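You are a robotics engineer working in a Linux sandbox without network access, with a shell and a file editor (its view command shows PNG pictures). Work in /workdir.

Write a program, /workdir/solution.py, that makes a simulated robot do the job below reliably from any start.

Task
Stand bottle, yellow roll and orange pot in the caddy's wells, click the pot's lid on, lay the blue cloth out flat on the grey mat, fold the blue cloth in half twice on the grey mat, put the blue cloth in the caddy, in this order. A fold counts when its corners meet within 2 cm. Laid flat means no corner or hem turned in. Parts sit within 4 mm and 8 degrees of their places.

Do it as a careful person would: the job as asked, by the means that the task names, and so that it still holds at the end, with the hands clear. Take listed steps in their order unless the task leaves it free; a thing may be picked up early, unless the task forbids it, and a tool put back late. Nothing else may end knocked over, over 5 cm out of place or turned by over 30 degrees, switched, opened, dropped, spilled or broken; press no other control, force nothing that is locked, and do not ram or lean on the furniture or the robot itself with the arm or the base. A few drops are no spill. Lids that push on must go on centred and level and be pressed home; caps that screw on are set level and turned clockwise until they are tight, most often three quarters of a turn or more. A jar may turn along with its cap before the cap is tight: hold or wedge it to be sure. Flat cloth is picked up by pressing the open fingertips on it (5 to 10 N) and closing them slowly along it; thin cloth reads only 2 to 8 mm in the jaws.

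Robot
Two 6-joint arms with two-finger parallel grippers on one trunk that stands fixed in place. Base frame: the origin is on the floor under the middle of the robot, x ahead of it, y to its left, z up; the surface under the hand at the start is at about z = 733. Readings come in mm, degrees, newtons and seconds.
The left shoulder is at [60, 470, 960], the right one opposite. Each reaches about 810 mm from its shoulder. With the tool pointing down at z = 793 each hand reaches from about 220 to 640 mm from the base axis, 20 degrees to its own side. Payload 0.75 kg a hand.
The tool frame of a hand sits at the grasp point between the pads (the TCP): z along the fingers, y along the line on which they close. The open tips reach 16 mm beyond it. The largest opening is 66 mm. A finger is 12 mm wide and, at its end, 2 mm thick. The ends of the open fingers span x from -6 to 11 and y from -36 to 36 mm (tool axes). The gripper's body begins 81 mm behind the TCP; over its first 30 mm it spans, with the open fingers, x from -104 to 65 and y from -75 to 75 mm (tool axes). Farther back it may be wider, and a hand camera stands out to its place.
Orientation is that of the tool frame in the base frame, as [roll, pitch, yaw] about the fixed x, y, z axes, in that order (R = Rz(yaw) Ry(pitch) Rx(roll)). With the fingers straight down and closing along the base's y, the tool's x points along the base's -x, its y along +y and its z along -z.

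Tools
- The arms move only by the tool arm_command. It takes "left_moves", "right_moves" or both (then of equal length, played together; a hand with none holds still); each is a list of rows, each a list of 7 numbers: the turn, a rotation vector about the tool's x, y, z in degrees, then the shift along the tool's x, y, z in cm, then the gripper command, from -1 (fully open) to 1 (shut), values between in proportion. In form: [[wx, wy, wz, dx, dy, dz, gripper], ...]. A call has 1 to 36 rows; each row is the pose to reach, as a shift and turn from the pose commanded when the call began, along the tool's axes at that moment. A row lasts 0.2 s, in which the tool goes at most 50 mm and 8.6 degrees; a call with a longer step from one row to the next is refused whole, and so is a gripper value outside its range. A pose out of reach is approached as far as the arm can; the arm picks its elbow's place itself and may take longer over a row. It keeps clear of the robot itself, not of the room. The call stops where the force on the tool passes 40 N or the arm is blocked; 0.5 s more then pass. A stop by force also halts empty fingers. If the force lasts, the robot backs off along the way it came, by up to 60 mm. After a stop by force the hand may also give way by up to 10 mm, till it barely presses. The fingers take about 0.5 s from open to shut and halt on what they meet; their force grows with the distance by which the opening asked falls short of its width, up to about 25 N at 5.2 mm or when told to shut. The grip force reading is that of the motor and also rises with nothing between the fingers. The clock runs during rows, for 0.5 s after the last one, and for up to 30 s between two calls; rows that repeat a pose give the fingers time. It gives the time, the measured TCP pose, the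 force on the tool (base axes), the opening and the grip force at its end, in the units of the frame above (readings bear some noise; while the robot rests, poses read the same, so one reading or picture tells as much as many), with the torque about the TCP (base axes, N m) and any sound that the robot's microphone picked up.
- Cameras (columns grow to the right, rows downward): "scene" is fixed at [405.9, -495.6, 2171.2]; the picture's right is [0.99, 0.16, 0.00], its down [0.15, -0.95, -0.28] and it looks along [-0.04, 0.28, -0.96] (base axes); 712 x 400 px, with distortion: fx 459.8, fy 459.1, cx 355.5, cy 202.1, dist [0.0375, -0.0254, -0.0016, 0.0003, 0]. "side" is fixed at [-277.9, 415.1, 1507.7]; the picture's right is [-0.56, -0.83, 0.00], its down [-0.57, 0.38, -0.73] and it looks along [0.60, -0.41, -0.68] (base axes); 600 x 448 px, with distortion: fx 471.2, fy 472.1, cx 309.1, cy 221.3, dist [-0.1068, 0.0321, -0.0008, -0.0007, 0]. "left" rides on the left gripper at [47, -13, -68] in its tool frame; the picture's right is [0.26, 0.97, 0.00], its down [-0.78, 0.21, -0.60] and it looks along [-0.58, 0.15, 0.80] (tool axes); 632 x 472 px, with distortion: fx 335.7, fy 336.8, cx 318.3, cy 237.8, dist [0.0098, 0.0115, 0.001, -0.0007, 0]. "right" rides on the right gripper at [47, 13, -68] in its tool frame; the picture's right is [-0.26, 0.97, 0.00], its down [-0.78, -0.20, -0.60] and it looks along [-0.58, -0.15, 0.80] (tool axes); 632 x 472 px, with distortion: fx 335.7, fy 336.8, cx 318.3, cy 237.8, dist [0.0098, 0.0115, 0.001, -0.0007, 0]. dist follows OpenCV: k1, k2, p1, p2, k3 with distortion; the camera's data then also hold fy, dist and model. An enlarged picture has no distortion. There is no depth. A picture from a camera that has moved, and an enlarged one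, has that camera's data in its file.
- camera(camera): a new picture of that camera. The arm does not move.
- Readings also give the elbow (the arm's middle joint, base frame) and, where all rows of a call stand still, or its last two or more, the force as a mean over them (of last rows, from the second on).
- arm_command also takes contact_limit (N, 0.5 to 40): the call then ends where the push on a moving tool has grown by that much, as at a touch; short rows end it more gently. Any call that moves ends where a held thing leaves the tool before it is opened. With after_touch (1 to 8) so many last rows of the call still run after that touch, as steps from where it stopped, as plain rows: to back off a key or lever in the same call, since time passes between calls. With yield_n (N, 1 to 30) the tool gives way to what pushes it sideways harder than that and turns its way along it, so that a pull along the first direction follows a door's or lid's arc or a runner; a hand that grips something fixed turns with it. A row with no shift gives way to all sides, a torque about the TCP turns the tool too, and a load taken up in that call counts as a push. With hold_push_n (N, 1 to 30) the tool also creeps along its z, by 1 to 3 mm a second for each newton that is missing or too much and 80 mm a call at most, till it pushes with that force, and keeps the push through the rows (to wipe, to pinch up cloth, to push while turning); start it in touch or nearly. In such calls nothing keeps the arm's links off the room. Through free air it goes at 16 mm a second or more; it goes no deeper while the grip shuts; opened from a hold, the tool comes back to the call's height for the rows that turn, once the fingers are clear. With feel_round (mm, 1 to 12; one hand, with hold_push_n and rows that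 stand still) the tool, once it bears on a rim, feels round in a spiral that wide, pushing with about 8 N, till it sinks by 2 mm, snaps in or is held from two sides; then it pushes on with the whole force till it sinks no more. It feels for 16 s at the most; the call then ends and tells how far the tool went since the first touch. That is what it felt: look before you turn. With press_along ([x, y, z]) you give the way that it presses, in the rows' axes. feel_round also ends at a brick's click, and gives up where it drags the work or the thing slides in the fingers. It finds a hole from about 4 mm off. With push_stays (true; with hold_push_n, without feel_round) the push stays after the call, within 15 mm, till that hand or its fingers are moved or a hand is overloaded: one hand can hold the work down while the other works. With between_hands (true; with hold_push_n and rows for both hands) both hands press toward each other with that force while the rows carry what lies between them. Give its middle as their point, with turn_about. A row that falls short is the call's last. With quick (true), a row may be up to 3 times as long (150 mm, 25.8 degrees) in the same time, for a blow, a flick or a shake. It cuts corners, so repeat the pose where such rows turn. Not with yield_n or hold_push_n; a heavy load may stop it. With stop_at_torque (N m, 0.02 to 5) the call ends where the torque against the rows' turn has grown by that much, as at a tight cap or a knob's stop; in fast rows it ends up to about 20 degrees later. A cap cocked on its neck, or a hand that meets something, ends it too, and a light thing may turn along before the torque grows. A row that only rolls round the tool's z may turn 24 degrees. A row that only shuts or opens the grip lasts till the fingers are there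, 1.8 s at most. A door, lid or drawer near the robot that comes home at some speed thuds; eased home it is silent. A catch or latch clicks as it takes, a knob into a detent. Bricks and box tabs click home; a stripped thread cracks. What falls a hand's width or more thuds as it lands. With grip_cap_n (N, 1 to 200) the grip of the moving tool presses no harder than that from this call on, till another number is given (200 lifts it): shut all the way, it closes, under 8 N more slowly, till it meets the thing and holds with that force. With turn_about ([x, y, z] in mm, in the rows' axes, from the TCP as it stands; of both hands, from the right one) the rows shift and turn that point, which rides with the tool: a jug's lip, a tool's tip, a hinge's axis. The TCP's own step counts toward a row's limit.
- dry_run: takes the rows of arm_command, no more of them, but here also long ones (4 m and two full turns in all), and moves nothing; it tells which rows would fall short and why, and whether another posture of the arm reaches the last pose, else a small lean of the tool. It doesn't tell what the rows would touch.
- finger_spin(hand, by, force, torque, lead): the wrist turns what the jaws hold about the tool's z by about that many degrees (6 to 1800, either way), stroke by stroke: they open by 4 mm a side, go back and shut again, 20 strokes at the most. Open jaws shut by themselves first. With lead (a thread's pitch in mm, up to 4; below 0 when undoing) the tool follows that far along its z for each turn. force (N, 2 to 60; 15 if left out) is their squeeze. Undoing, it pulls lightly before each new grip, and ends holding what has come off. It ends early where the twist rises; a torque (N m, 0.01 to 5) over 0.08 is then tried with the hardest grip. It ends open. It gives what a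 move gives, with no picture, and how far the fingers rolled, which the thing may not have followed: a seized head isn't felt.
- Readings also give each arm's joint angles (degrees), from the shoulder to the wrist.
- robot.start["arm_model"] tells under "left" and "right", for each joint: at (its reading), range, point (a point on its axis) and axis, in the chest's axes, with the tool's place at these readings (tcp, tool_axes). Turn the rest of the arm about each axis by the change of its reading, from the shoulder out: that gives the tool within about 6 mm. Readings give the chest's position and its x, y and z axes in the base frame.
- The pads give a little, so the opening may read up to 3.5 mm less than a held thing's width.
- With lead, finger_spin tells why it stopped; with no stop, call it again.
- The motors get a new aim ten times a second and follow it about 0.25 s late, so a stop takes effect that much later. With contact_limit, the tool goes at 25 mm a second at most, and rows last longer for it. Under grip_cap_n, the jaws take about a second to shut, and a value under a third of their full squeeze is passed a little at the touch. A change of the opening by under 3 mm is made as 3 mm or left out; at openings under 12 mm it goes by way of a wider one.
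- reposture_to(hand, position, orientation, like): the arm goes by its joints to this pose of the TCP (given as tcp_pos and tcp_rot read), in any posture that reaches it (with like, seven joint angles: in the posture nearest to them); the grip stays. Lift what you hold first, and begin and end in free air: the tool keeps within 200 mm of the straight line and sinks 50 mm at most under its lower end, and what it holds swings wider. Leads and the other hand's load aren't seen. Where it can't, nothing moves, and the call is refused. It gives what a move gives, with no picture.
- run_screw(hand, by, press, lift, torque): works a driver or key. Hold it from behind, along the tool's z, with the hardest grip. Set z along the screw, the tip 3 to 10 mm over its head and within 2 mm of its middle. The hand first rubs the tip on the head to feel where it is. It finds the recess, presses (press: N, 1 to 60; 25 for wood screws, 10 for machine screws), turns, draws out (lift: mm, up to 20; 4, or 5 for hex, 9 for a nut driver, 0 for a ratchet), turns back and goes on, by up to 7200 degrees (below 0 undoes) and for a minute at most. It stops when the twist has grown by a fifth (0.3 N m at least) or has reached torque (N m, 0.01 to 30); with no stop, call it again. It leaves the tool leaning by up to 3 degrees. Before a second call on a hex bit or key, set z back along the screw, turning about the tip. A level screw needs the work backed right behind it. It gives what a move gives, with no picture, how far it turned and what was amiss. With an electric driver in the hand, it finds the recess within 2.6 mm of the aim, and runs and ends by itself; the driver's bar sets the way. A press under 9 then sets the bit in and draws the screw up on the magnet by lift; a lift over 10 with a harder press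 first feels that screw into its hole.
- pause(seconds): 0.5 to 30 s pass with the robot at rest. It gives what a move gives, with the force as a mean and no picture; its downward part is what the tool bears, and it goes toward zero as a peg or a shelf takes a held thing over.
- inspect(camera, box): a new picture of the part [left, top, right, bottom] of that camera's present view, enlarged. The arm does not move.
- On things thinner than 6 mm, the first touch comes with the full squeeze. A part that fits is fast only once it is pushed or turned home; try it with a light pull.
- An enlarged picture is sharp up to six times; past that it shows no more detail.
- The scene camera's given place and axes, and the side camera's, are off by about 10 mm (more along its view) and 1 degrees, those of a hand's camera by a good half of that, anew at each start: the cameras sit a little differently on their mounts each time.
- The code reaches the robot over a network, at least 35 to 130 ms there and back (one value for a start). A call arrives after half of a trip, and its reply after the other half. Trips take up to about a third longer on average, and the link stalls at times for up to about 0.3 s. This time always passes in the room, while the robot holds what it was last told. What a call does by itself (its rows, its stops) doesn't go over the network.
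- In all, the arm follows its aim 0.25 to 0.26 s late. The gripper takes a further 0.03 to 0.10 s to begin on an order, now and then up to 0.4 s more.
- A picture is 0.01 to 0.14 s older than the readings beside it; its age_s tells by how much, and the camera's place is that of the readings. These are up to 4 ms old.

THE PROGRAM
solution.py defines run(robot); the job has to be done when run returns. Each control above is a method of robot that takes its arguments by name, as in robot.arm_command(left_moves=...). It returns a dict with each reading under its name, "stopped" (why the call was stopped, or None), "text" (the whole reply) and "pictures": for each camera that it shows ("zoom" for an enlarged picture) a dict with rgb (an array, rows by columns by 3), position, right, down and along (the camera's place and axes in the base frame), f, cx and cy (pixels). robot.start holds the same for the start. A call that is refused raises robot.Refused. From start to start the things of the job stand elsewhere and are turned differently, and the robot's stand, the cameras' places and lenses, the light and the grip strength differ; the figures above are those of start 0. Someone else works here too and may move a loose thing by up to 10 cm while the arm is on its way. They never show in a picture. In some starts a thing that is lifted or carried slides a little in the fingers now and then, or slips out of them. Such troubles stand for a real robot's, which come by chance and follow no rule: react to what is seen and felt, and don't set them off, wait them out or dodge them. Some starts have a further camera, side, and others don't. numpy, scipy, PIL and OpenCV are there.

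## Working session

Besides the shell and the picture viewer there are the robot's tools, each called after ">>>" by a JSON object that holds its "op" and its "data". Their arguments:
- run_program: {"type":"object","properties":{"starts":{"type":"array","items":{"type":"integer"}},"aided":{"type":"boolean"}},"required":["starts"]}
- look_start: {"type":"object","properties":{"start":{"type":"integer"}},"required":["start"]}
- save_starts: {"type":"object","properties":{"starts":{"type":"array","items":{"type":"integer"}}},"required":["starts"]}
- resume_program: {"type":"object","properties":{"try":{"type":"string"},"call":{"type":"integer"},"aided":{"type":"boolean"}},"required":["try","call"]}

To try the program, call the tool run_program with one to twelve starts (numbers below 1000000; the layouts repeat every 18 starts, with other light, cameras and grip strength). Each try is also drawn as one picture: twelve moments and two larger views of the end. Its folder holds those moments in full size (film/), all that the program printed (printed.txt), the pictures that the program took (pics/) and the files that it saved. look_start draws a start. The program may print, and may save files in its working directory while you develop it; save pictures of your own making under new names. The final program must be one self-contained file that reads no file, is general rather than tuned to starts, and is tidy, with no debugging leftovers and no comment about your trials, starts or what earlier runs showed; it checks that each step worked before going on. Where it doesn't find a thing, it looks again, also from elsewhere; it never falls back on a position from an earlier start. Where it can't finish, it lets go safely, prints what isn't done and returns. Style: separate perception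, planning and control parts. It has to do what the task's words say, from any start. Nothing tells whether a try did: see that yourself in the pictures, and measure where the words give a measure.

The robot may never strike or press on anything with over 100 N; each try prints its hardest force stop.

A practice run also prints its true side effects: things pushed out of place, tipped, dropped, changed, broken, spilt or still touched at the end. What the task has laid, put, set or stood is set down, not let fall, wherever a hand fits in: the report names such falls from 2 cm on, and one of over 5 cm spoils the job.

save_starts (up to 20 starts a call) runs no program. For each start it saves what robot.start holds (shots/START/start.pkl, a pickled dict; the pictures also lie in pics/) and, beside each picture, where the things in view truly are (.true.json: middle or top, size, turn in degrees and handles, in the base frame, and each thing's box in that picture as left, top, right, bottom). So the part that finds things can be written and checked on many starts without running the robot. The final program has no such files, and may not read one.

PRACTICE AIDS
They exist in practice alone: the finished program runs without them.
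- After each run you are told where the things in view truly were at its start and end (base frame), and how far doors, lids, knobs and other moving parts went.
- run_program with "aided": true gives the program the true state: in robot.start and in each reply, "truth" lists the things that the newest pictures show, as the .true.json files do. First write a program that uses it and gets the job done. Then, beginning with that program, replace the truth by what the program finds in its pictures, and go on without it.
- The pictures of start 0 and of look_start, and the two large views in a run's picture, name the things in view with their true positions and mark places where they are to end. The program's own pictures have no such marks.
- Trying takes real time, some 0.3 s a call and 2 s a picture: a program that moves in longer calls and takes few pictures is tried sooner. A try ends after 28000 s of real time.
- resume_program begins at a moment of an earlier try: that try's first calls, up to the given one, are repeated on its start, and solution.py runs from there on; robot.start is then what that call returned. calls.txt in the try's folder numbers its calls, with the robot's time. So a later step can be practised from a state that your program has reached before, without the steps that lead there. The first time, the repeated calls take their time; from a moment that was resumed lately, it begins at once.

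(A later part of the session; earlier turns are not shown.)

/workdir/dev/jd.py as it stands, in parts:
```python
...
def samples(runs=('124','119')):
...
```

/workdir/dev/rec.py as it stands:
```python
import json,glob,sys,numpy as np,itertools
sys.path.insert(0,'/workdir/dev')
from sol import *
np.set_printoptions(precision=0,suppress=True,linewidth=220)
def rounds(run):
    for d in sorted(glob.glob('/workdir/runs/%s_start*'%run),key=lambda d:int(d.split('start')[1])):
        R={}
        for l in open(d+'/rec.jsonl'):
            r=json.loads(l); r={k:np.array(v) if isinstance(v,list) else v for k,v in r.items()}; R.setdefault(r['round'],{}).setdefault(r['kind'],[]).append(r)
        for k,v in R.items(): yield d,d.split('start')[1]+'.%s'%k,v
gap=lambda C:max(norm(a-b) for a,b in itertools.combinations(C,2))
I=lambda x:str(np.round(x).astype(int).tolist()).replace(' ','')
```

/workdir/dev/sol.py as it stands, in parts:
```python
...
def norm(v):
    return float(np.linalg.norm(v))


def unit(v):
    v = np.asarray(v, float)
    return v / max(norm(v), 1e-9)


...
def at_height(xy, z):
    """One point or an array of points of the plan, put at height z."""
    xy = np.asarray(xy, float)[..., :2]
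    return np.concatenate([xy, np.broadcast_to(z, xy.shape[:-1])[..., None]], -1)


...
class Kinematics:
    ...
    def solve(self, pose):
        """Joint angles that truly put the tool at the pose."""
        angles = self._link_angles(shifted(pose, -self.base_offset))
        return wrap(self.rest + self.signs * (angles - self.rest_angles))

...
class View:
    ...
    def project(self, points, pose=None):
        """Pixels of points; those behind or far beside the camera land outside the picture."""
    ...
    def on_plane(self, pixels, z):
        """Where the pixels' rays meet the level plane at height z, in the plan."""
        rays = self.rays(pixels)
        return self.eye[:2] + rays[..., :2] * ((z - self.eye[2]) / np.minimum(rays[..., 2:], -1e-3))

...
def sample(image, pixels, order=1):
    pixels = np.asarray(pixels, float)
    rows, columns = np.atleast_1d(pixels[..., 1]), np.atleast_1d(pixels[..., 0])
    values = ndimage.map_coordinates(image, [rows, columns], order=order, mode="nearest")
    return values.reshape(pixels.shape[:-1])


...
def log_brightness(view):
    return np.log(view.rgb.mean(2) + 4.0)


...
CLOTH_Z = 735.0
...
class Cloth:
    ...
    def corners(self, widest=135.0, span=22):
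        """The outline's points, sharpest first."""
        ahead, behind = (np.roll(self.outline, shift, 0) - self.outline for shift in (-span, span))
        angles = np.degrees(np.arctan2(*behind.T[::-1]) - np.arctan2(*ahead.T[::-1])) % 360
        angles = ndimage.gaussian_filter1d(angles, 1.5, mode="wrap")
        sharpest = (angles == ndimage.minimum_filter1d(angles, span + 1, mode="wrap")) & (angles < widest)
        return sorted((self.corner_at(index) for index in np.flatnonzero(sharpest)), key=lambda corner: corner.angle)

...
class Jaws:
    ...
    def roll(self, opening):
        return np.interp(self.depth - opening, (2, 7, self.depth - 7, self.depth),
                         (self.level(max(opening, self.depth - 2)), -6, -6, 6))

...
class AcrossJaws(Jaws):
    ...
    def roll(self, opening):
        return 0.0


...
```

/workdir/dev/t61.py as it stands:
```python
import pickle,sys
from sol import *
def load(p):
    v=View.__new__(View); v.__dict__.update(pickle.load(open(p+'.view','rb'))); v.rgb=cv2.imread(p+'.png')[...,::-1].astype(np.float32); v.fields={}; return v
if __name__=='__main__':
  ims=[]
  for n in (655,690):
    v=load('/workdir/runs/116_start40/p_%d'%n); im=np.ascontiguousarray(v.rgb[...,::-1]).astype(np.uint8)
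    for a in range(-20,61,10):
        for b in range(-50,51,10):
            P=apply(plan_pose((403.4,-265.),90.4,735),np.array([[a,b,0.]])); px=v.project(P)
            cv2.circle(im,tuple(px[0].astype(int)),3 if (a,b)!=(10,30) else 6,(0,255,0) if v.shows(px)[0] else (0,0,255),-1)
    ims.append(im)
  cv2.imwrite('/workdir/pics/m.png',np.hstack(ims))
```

View /workdir/pics/m.png

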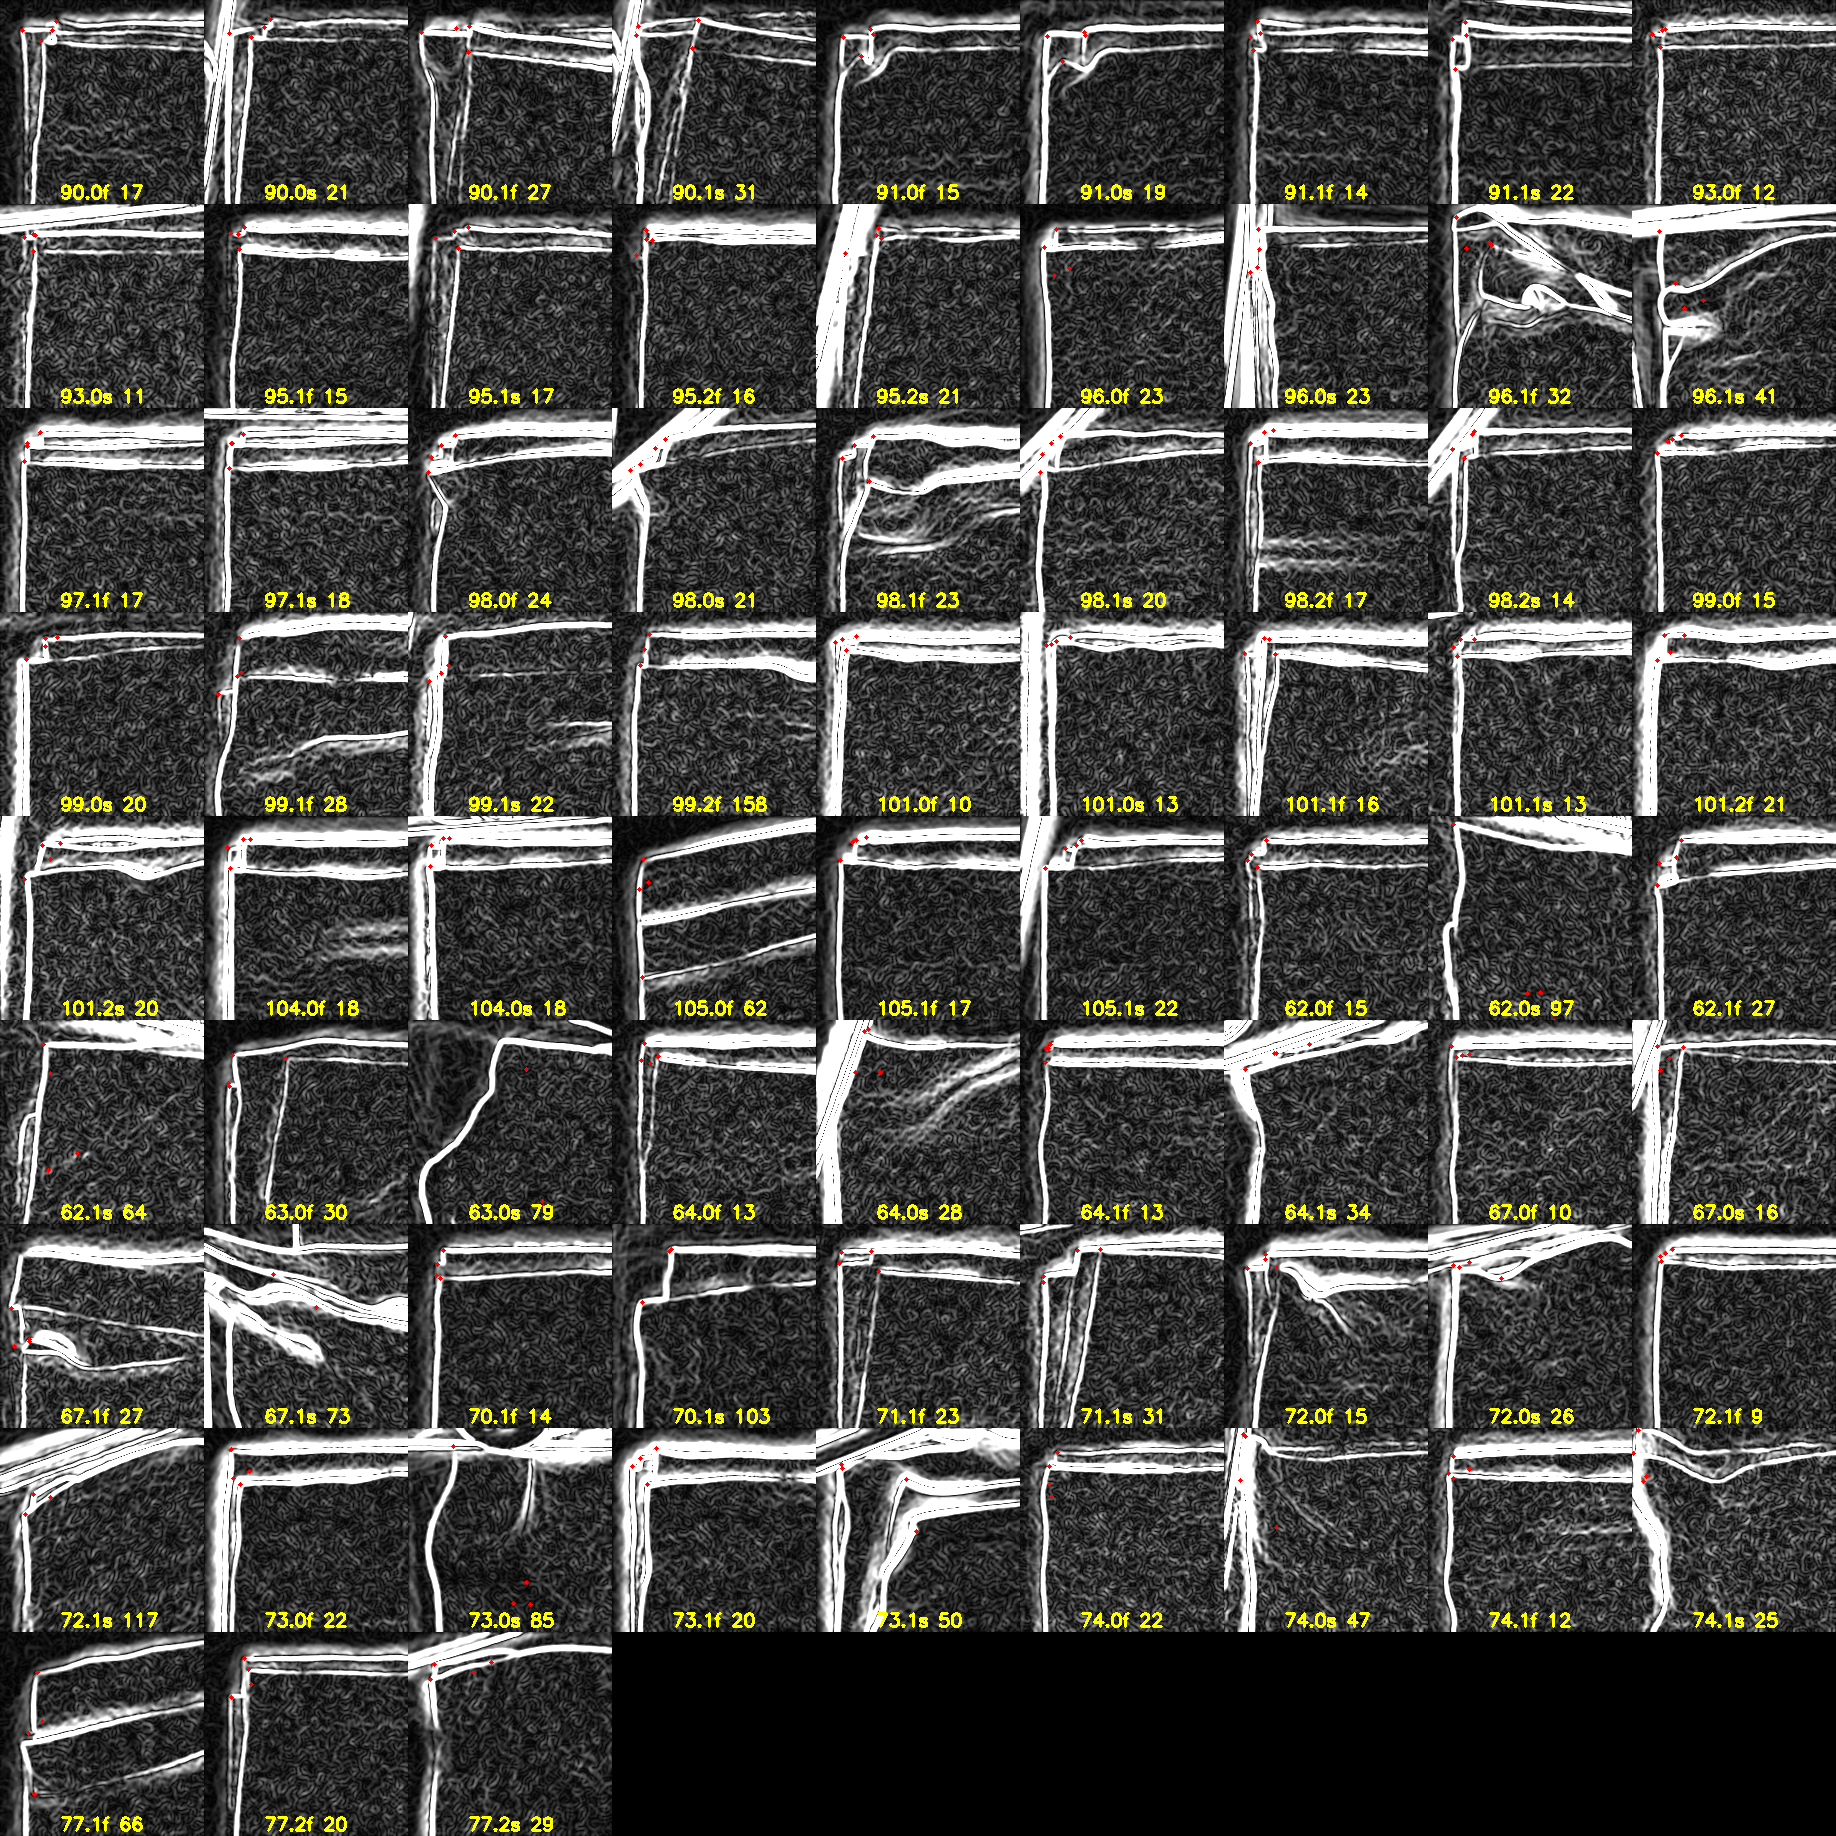

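```bash
cd /workdir/dev && cat > jd2.py <<'EOF'
from jd import *
def feats(s):
    q=s['quad']; k=s['k']; v=s['view']; o=q.corners[k]; a=unit(q.corners[(k+1)%4]-o); b=unit(q.corners[k-1]-o); t=np.arange(-12,110,.5)
    P=o+t[:,None,None]*a+t[:,None]*b
    im=sample(log_brightness(v),v.project(at_height(P,CLOTH_Z)))
    g=ndimage.gaussian_gradient_magnitude(im,1.6); lev=np.median(g[130:,130:])
    lab,n=ndimage.label(g>3.6*lev); size=np.bincount(lab.ravel()); edge=(lab>0)&(size[lab]>150)
    D=ndimage.distance_transform_edt(~edge)/2
    lab,n=ndimage.label(D>5); top=lab==np.bincount(lab[130:,130:].ravel())[1:].argmax()+1
    i,j=np.nonzero(top); m=(i+j).argmin(); T=np.array([t[i[m]],t[j[m]]])-6.5
    L=np.linalg.solve(np.array([a,b]).T,(q.cloth.outline-o).T).T
    Pu=L[(L@(1,.35)).argmin()]; Pv=L[(L@(.35,1)).argmin()]
    Lu=q.lengths[k]-Pu[0]; Lv=q.lengths[k-1]-Pv[1]
    true=np.array([np.linalg.solve(np.array([a,b]).T,v.on_plane(v.project(c),735)[:2]-o) for c in s['C']])
    return dict(T=T,Pu=Pu,Pv=Pv,Lu=Lu,Lv=Lv,vis=max(norm(x-y) for x,y in itertools.combinations((T,Pu,Pv),2)),true=true,lev=lev)
if __name__=='__main__':
    S=[s for s in samples() if s['run']=='124' or s['name'][-1]=='f']
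    for s in sorted(S,key=lambda s:s['gap']):
        f=feats(s); q=s['quad']; tr=f['true']
        print('%-7s g%3.0f/%3.0f span%-8s vis %2.0f T%-8s Pu%-8s Pv%-8s Lu %.0f Lv %.0f'%(s['name'],s['gap'],gap(s['C'][:,:2]),I(np.ptp(tr,axis=0)),f['vis'],I(f['T']),I(f['Pu']),I(f['Pv']),f['Lu'],f['Lv']),I(np.roll(q.lengths,-s['k'])),'b%.0f w%.0f k%.0f a%.3f'%(q.blunt.max(),q.waviness,q.skew,q.cloth.spread))
EOF
python3 jd2.py
```

```text
72.1f   g  9/  8 span[6,6]    vis 10 T[6,1]    Pu[1,8]    Pv[6,2]    Lu 150 Lv 147 [150,151,148,149] b5 w1 k1 a0.261
67.0f   g 10/ 10 span[5,9]    vis  7 T[7,-2]   Pu[1,1]    Pv[3,-1]   Lu 150 Lv 154 [152,151,149,153] b10 w2 k3 a0.264
101.0f  g 10/ 10 span[7,10]   vis  5 T[8,4]    Pu[3,2]    Pv[5,-1]   Lu 146 Lv 147 [150,153,147,146] b4 w3 k2 a0.256
93.0s   g 11/  9 span[9,5]    vis  8 T[10,6]   Pu[2,6]    Pv[6,0]    Lu 150 Lv 152 [152,149,150,153] b5 w2 k2 a0.260
74.1f   g 12/ 10 span[11,10]  vis 11 T[12,-2]  Pu[1,1]    Pv[4,-1]   Lu 150 Lv 148 [151,152,145,147] b10 w4 k3 a0.260
93.0f   g 12/ 10 span[9,6]    vis  9 T[10,1]   Pu[2,4]    Pv[5,-2]   Lu 150 Lv 147 [152,150,146,146] b4 w1 k2 a0.256
101.0s  g 13/ 13 span[4,12]   vis  4 T[5,3]    Pu[4,3]    Pv[7,0]    Lu 144 Lv 140 [148,150,147,140] b17 w10 k4 a0.244
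64.1f   g 13/  9 span[9,3]    vis 10 T[10,0]   Pu[0,4]    Pv[5,-1]   Lu 150 Lv 149 [150,150,145,147] b3 w3 k2 a0.257
101.1s  g 13/ 13 span[9,11]   vis 10 T[12,2]   Pu[3,5]    Pv[9,0]    Lu 149 Lv 141 [152,151,150,142] b9 w3 k6 a0.254
64.0f   g 13/ 11 span[10,9]   vis  7 T[6,0]    Pu[0,4]    Pv[1,3]    Lu 151 Lv 146 [150,152,146,149] b4 w2 k2 a0.258
98.2s   g 14/ 14 span[14,11]  vis 14 T[12,5]   Pu[0,12]   Pv[8,1]    Lu 154 Lv 154 [153,141,140,155] b15 w7 k5 a0.246
70.1f   g 14/ 14 span[14,3]   vis 15 T[14,2]   Pu[0,6]    Pv[10,1]   Lu 162 Lv 147 [162,151,144,148] b5 w1 k5 a0.265
91.1f   g 14/ 14 span[14,5]   vis 13 T[10,4]   Pu[-2,6]   Pv[7,1]    Lu 151 Lv 149 [149,149,150,149] b4 w2 k1 a0.259
99.0f   g 15/ 13 span[9,12]   vis 12 T[10,0]   Pu[3,8]    Pv[12,0]   Lu 147 Lv 151 [150,149,148,151] b7 w2 k2 a0.257
95.1f   g 15/ 11 span[11,7]   vis 11 T[12,5]   Pu[0,8]    Pv[4,0]    Lu 148 Lv 149 [149,149,146,149] b4 w2 k1 a0.254
91.0f   g 15/ 15 span[13,15]  vis 20 T[25,-1]  Pu[5,3]    Pv[9,0]    Lu 145 Lv 149 [150,152,143,149] b9 w4 k5 a0.260
72.0f   g 15/ 15 span[7,15]   vis 15 T[10,8]   Pu[2,11]   Pv[11,-1]  Lu 152 Lv 148 [154,150,147,147] b10 w2 k4 a0.257
62.0f   g 15/ 14 span[13,9]   vis 14 T[13,4]   Pu[0,8]    Pv[10,-1]  Lu 150 Lv 149 [151,150,145,148] b7 w2 k4 a0.257
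101.1f  g 16/ 13 span[8,15]   vis 15 T[10,15]  Pu[2,10]   Pv[12,0]   Lu 153 Lv 150 [155,153,147,149] b9 w3 k5 a0.259
95.2f   g 16/ 14 span[13,8]   vis  4 T[5,4]    Pu[1,5]    Pv[3,4]    Lu 151 Lv 144 [152,148,148,148] b9 w3 k1 a0.257
97.1f   g 17/ 17 span[15,8]   vis 17 T[15,0]   Pu[1,10]   Pv[8,2]    Lu 153 Lv 147 [154,149,149,149] b7 w2 k1 a0.262
105.1f  g 17/ 16 span[12,13]  vis 19 T[11,-1]  Pu[-1,13]  Pv[13,-1]  Lu 148 Lv 153 [147,149,144,152] b6 w3 k1 a0.261
98.2f   g 17/ 17 span[16,12]  vis 15 T[14,6]   Pu[0,10]   Pv[7,2]    Lu 152 Lv 150 [152,149,147,152] b6 w3 k1 a0.259
95.1s   g 17/ 17 span[10,17]  vis 12 T[10,12]  Pu[1,12]   Pv[6,1]    Lu 149 Lv 158 [149,145,144,160] b12 w5 k5 a0.255
90.0f   g 17/ 17 span[10,17]  vis 10 T[8,8]    Pu[2,1]    Pv[4,-1]   Lu 147 Lv 147 [149,149,146,146] b2 w2 k1 a0.255
97.1s   g 18/ 18 span[17,7]   vis 20 T[18,0]   Pu[0,10]   Pv[8,1]    Lu 153 Lv 147 [154,146,145,148] b6 w2 k4 a0.256
104.0s  g 18/ 18 span[14,9]   vis 16 T[14,2]   Pu[0,9]    Pv[5,0]    Lu 151 Lv 156 [151,153,151,156] b8 w2 k2 a0.267
104.0f  g 18/ 18 span[15,11]  vis 16 T[15,2]   Pu[1,10]   Pv[7,1]    Lu 151 Lv 149 [152,151,147,150] b6 w1 k2 a0.260
91.0s   g 19/ 19 span[15,19]  vis 20 T[23,1]   Pu[3,3]    Pv[5,1]    Lu 149 Lv 152 [152,146,145,153] b10 w6 k4 a0.263
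77.2f   g 20/ 20 span[19,10]  vis 23 T[6,8]    Pu[0,9]    Pv[21,0]   Lu 151 Lv 150 [152,150,147,150] b8 w5 k4 a0.258
73.1f   g 20/ 18 span[18,12]  vis 18 T[16,7]   Pu[-1,11]  Pv[9,0]    Lu 150 Lv 147 [150,148,149,147] b5 w2 k2 a0.255
101.2s  g 20/ 19 span[18,18]  vis 20 T[18,0]   Pu[4,9]    Pv[21,0]   Lu 150 Lv 146 [153,150,151,145] b15 w8 k8 a0.247
98.1s   g 20/ 19 span[18,10]  vis 22 T[18,-1]  Pu[-2,6]   Pv[9,-4]   Lu 149 Lv 146 [147,141,145,142] b17 w8 k4 a0.237
99.0s   g 20/ 19 span[11,16]  vis 18 T[0,11]   Pu[0,13]   Pv[14,0]   Lu 139 Lv 156 [139,148,144,156] b11 w4 k7 a0.257
95.2s   g 21/ 20 span[13,18]  vis 25 T[4,18]   Pu[0,20]   Pv[15,0]   Lu 155 Lv 153 [155,146,141,153] b12 w7 k6 a0.260
90.0s   g 21/ 21 span[9,21]   vis 11 T[8,11]   Pu[4,3]    Pv[7,0]    Lu 143 Lv 159 [147,150,143,159] b7 w7 k4 a0.257
101.2f  g 21/ 19 span[13,14]  vis 14 T[12,2]   Pu[0,7]    Pv[3,5]    Lu 152 Lv 152 [152,146,143,157] b6 w2 k5 a0.264
98.0s   g 21/ 21 span[16,18]  vis 28 T[17,0]   Pu[1,17]   Pv[19,-3]  Lu 156 Lv 149 [157,146,141,146] b13 w5 k8 a0.252
73.0f   g 22/ 16 span[17,9]   vis 16 T[16,6]   Pu[-1,4]   Pv[2,2]    Lu 156 Lv 151 [156,147,148,153] b12 w3 k3 a0.269
105.1s  g 22/ 22 span[14,18]  vis 25 T[14,0]   Pu[-1,20]  Pv[15,1]   Lu 147 Lv 157 [146,145,144,158] b12 w5 k5 a0.257
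91.1s   g 22/ 22 span[23,7]   vis 12 T[4,8]    Pu[-3,8]   Pv[7,0]    Lu 153 Lv 149 [150,148,153,150] b6 w3 k4 a0.260
74.0f   g 22/ 22 span[22,4]   vis 11 T[8,-1]   Pu[0,6]    Pv[9,0]    Lu 153 Lv 149 [154,152,145,150] b10 w2 k2 a0.264
99.1s   g 22/ 22 span[23,9]   vis  2 T[-2,6]   Pu[-1,8]   Pv[1,6]    Lu 163 Lv 143 [163,144,137,149] b13 w7 k9 a0.255
96.0f   g 23/ 23 span[23,13]  vis 14 T[10,-1]  Pu[1,7]    Pv[12,-1]  Lu 154 Lv 154 [155,148,158,153] b8 w8 k3 a0.267
71.1f   g 23/ 22 span[10,19]  vis  6 T[7,0]    Pu[1,2]    Pv[4,1]    Lu 145 Lv 154 [146,147,147,154] b7 w6 k3 a0.255
96.0s   g 23/ 21 span[22,5]   vis  2 T[0,6]    Pu[0,7]    Pv[1,5]    Lu 140 Lv 146 [140,155,151,152] b6 w5 k3 a0.263
98.1f   g 23/ 22 span[23,16]  vis 26 T[28,12]  Pu[2,18]   Pv[15,1]   Lu 155 Lv 147 [157,148,147,148] b11 w4 k5 a0.258
98.0f   g 24/ 22 span[19,14]  vis 21 T[18,2]   Pu[2,14]   Pv[14,1]   Lu 154 Lv 149 [156,147,146,150] b9 w2 k3 a0.261
67.1f   g 27/ 21 span[19,9]   vis  4 T[2,-4]   Pu[2,0]    Pv[5,-3]   Lu 151 Lv 142 [153,149,130,140] b2 w7 k9 a0.236
90.1f   g 27/ 27 span[13,24]  vis  2 T[4,-6]   Pu[4,-4]   Pv[5,-6]   Lu 143 Lv 159 [147,143,153,154] b10 w7 k3 a0.264
62.1f   g 27/ 24 span[23,12]  vis 24 T[22,0]   Pu[0,12]   Pv[14,1]   Lu 158 Lv 149 [158,157,143,149] b10 w3 k5 a0.267
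99.1f   g 28/ 28 span[28,12]  vis 34 T[0,4]    Pu[0,7]    Pv[31,-5]  Lu 160 Lv 151 [160,148,128,146] b5 w6 k13 a0.256
63.0f   g 30/ 30 span[16,29]  vis  2 T[3,3]    Pu[4,5]    Pv[5,3]    Lu 147 Lv 153 [151,140,134,156] b7 w4 k7 a0.247
90.1s   g 31/ 31 span[14,31]  vis  6 T[6,0]    Pu[1,4]    Pv[4,1]    Lu 148 Lv 169 [149,145,152,170] b22 w10 k6 a0.277
96.1f   g 32/ 19 span[15,18]  vis 41 T[40,8]   Pu[0,4]    Pv[2,1]    Lu 131 Lv 153 [131,151,131,154] b14 w4 k1 a0.228
96.1s   g 41/ 40 span[39,22]  vis 31 T[30,10]  Pu[0,3]    Pv[2,2]    Lu 164 Lv 144 [164,137,174,146] b6 w7 k4 a0.282
105.0f  g 62/ 60 span[59,4]   vis 31 T[41,0]   Pu[10,5]   Pv[12,3]   Lu 149 Lv 148 [159,152,128,151] b12 w7 k11 a0.250
77.1f   g 66/ 64 span[61,7]   vis 35 T[42,0]   Pu[8,7]    Pv[10,5]   Lu 162 Lv 145 [169,151,134,150] b11 w9 k10 a0.256
99.2f   g158/158 span[106,123] vis 16 T[14,0]   Pu[0,7]    Pv[2,5]    Lu 150 Lv 145 [149,151,146,150] b5 w2 k1 a0.259
```

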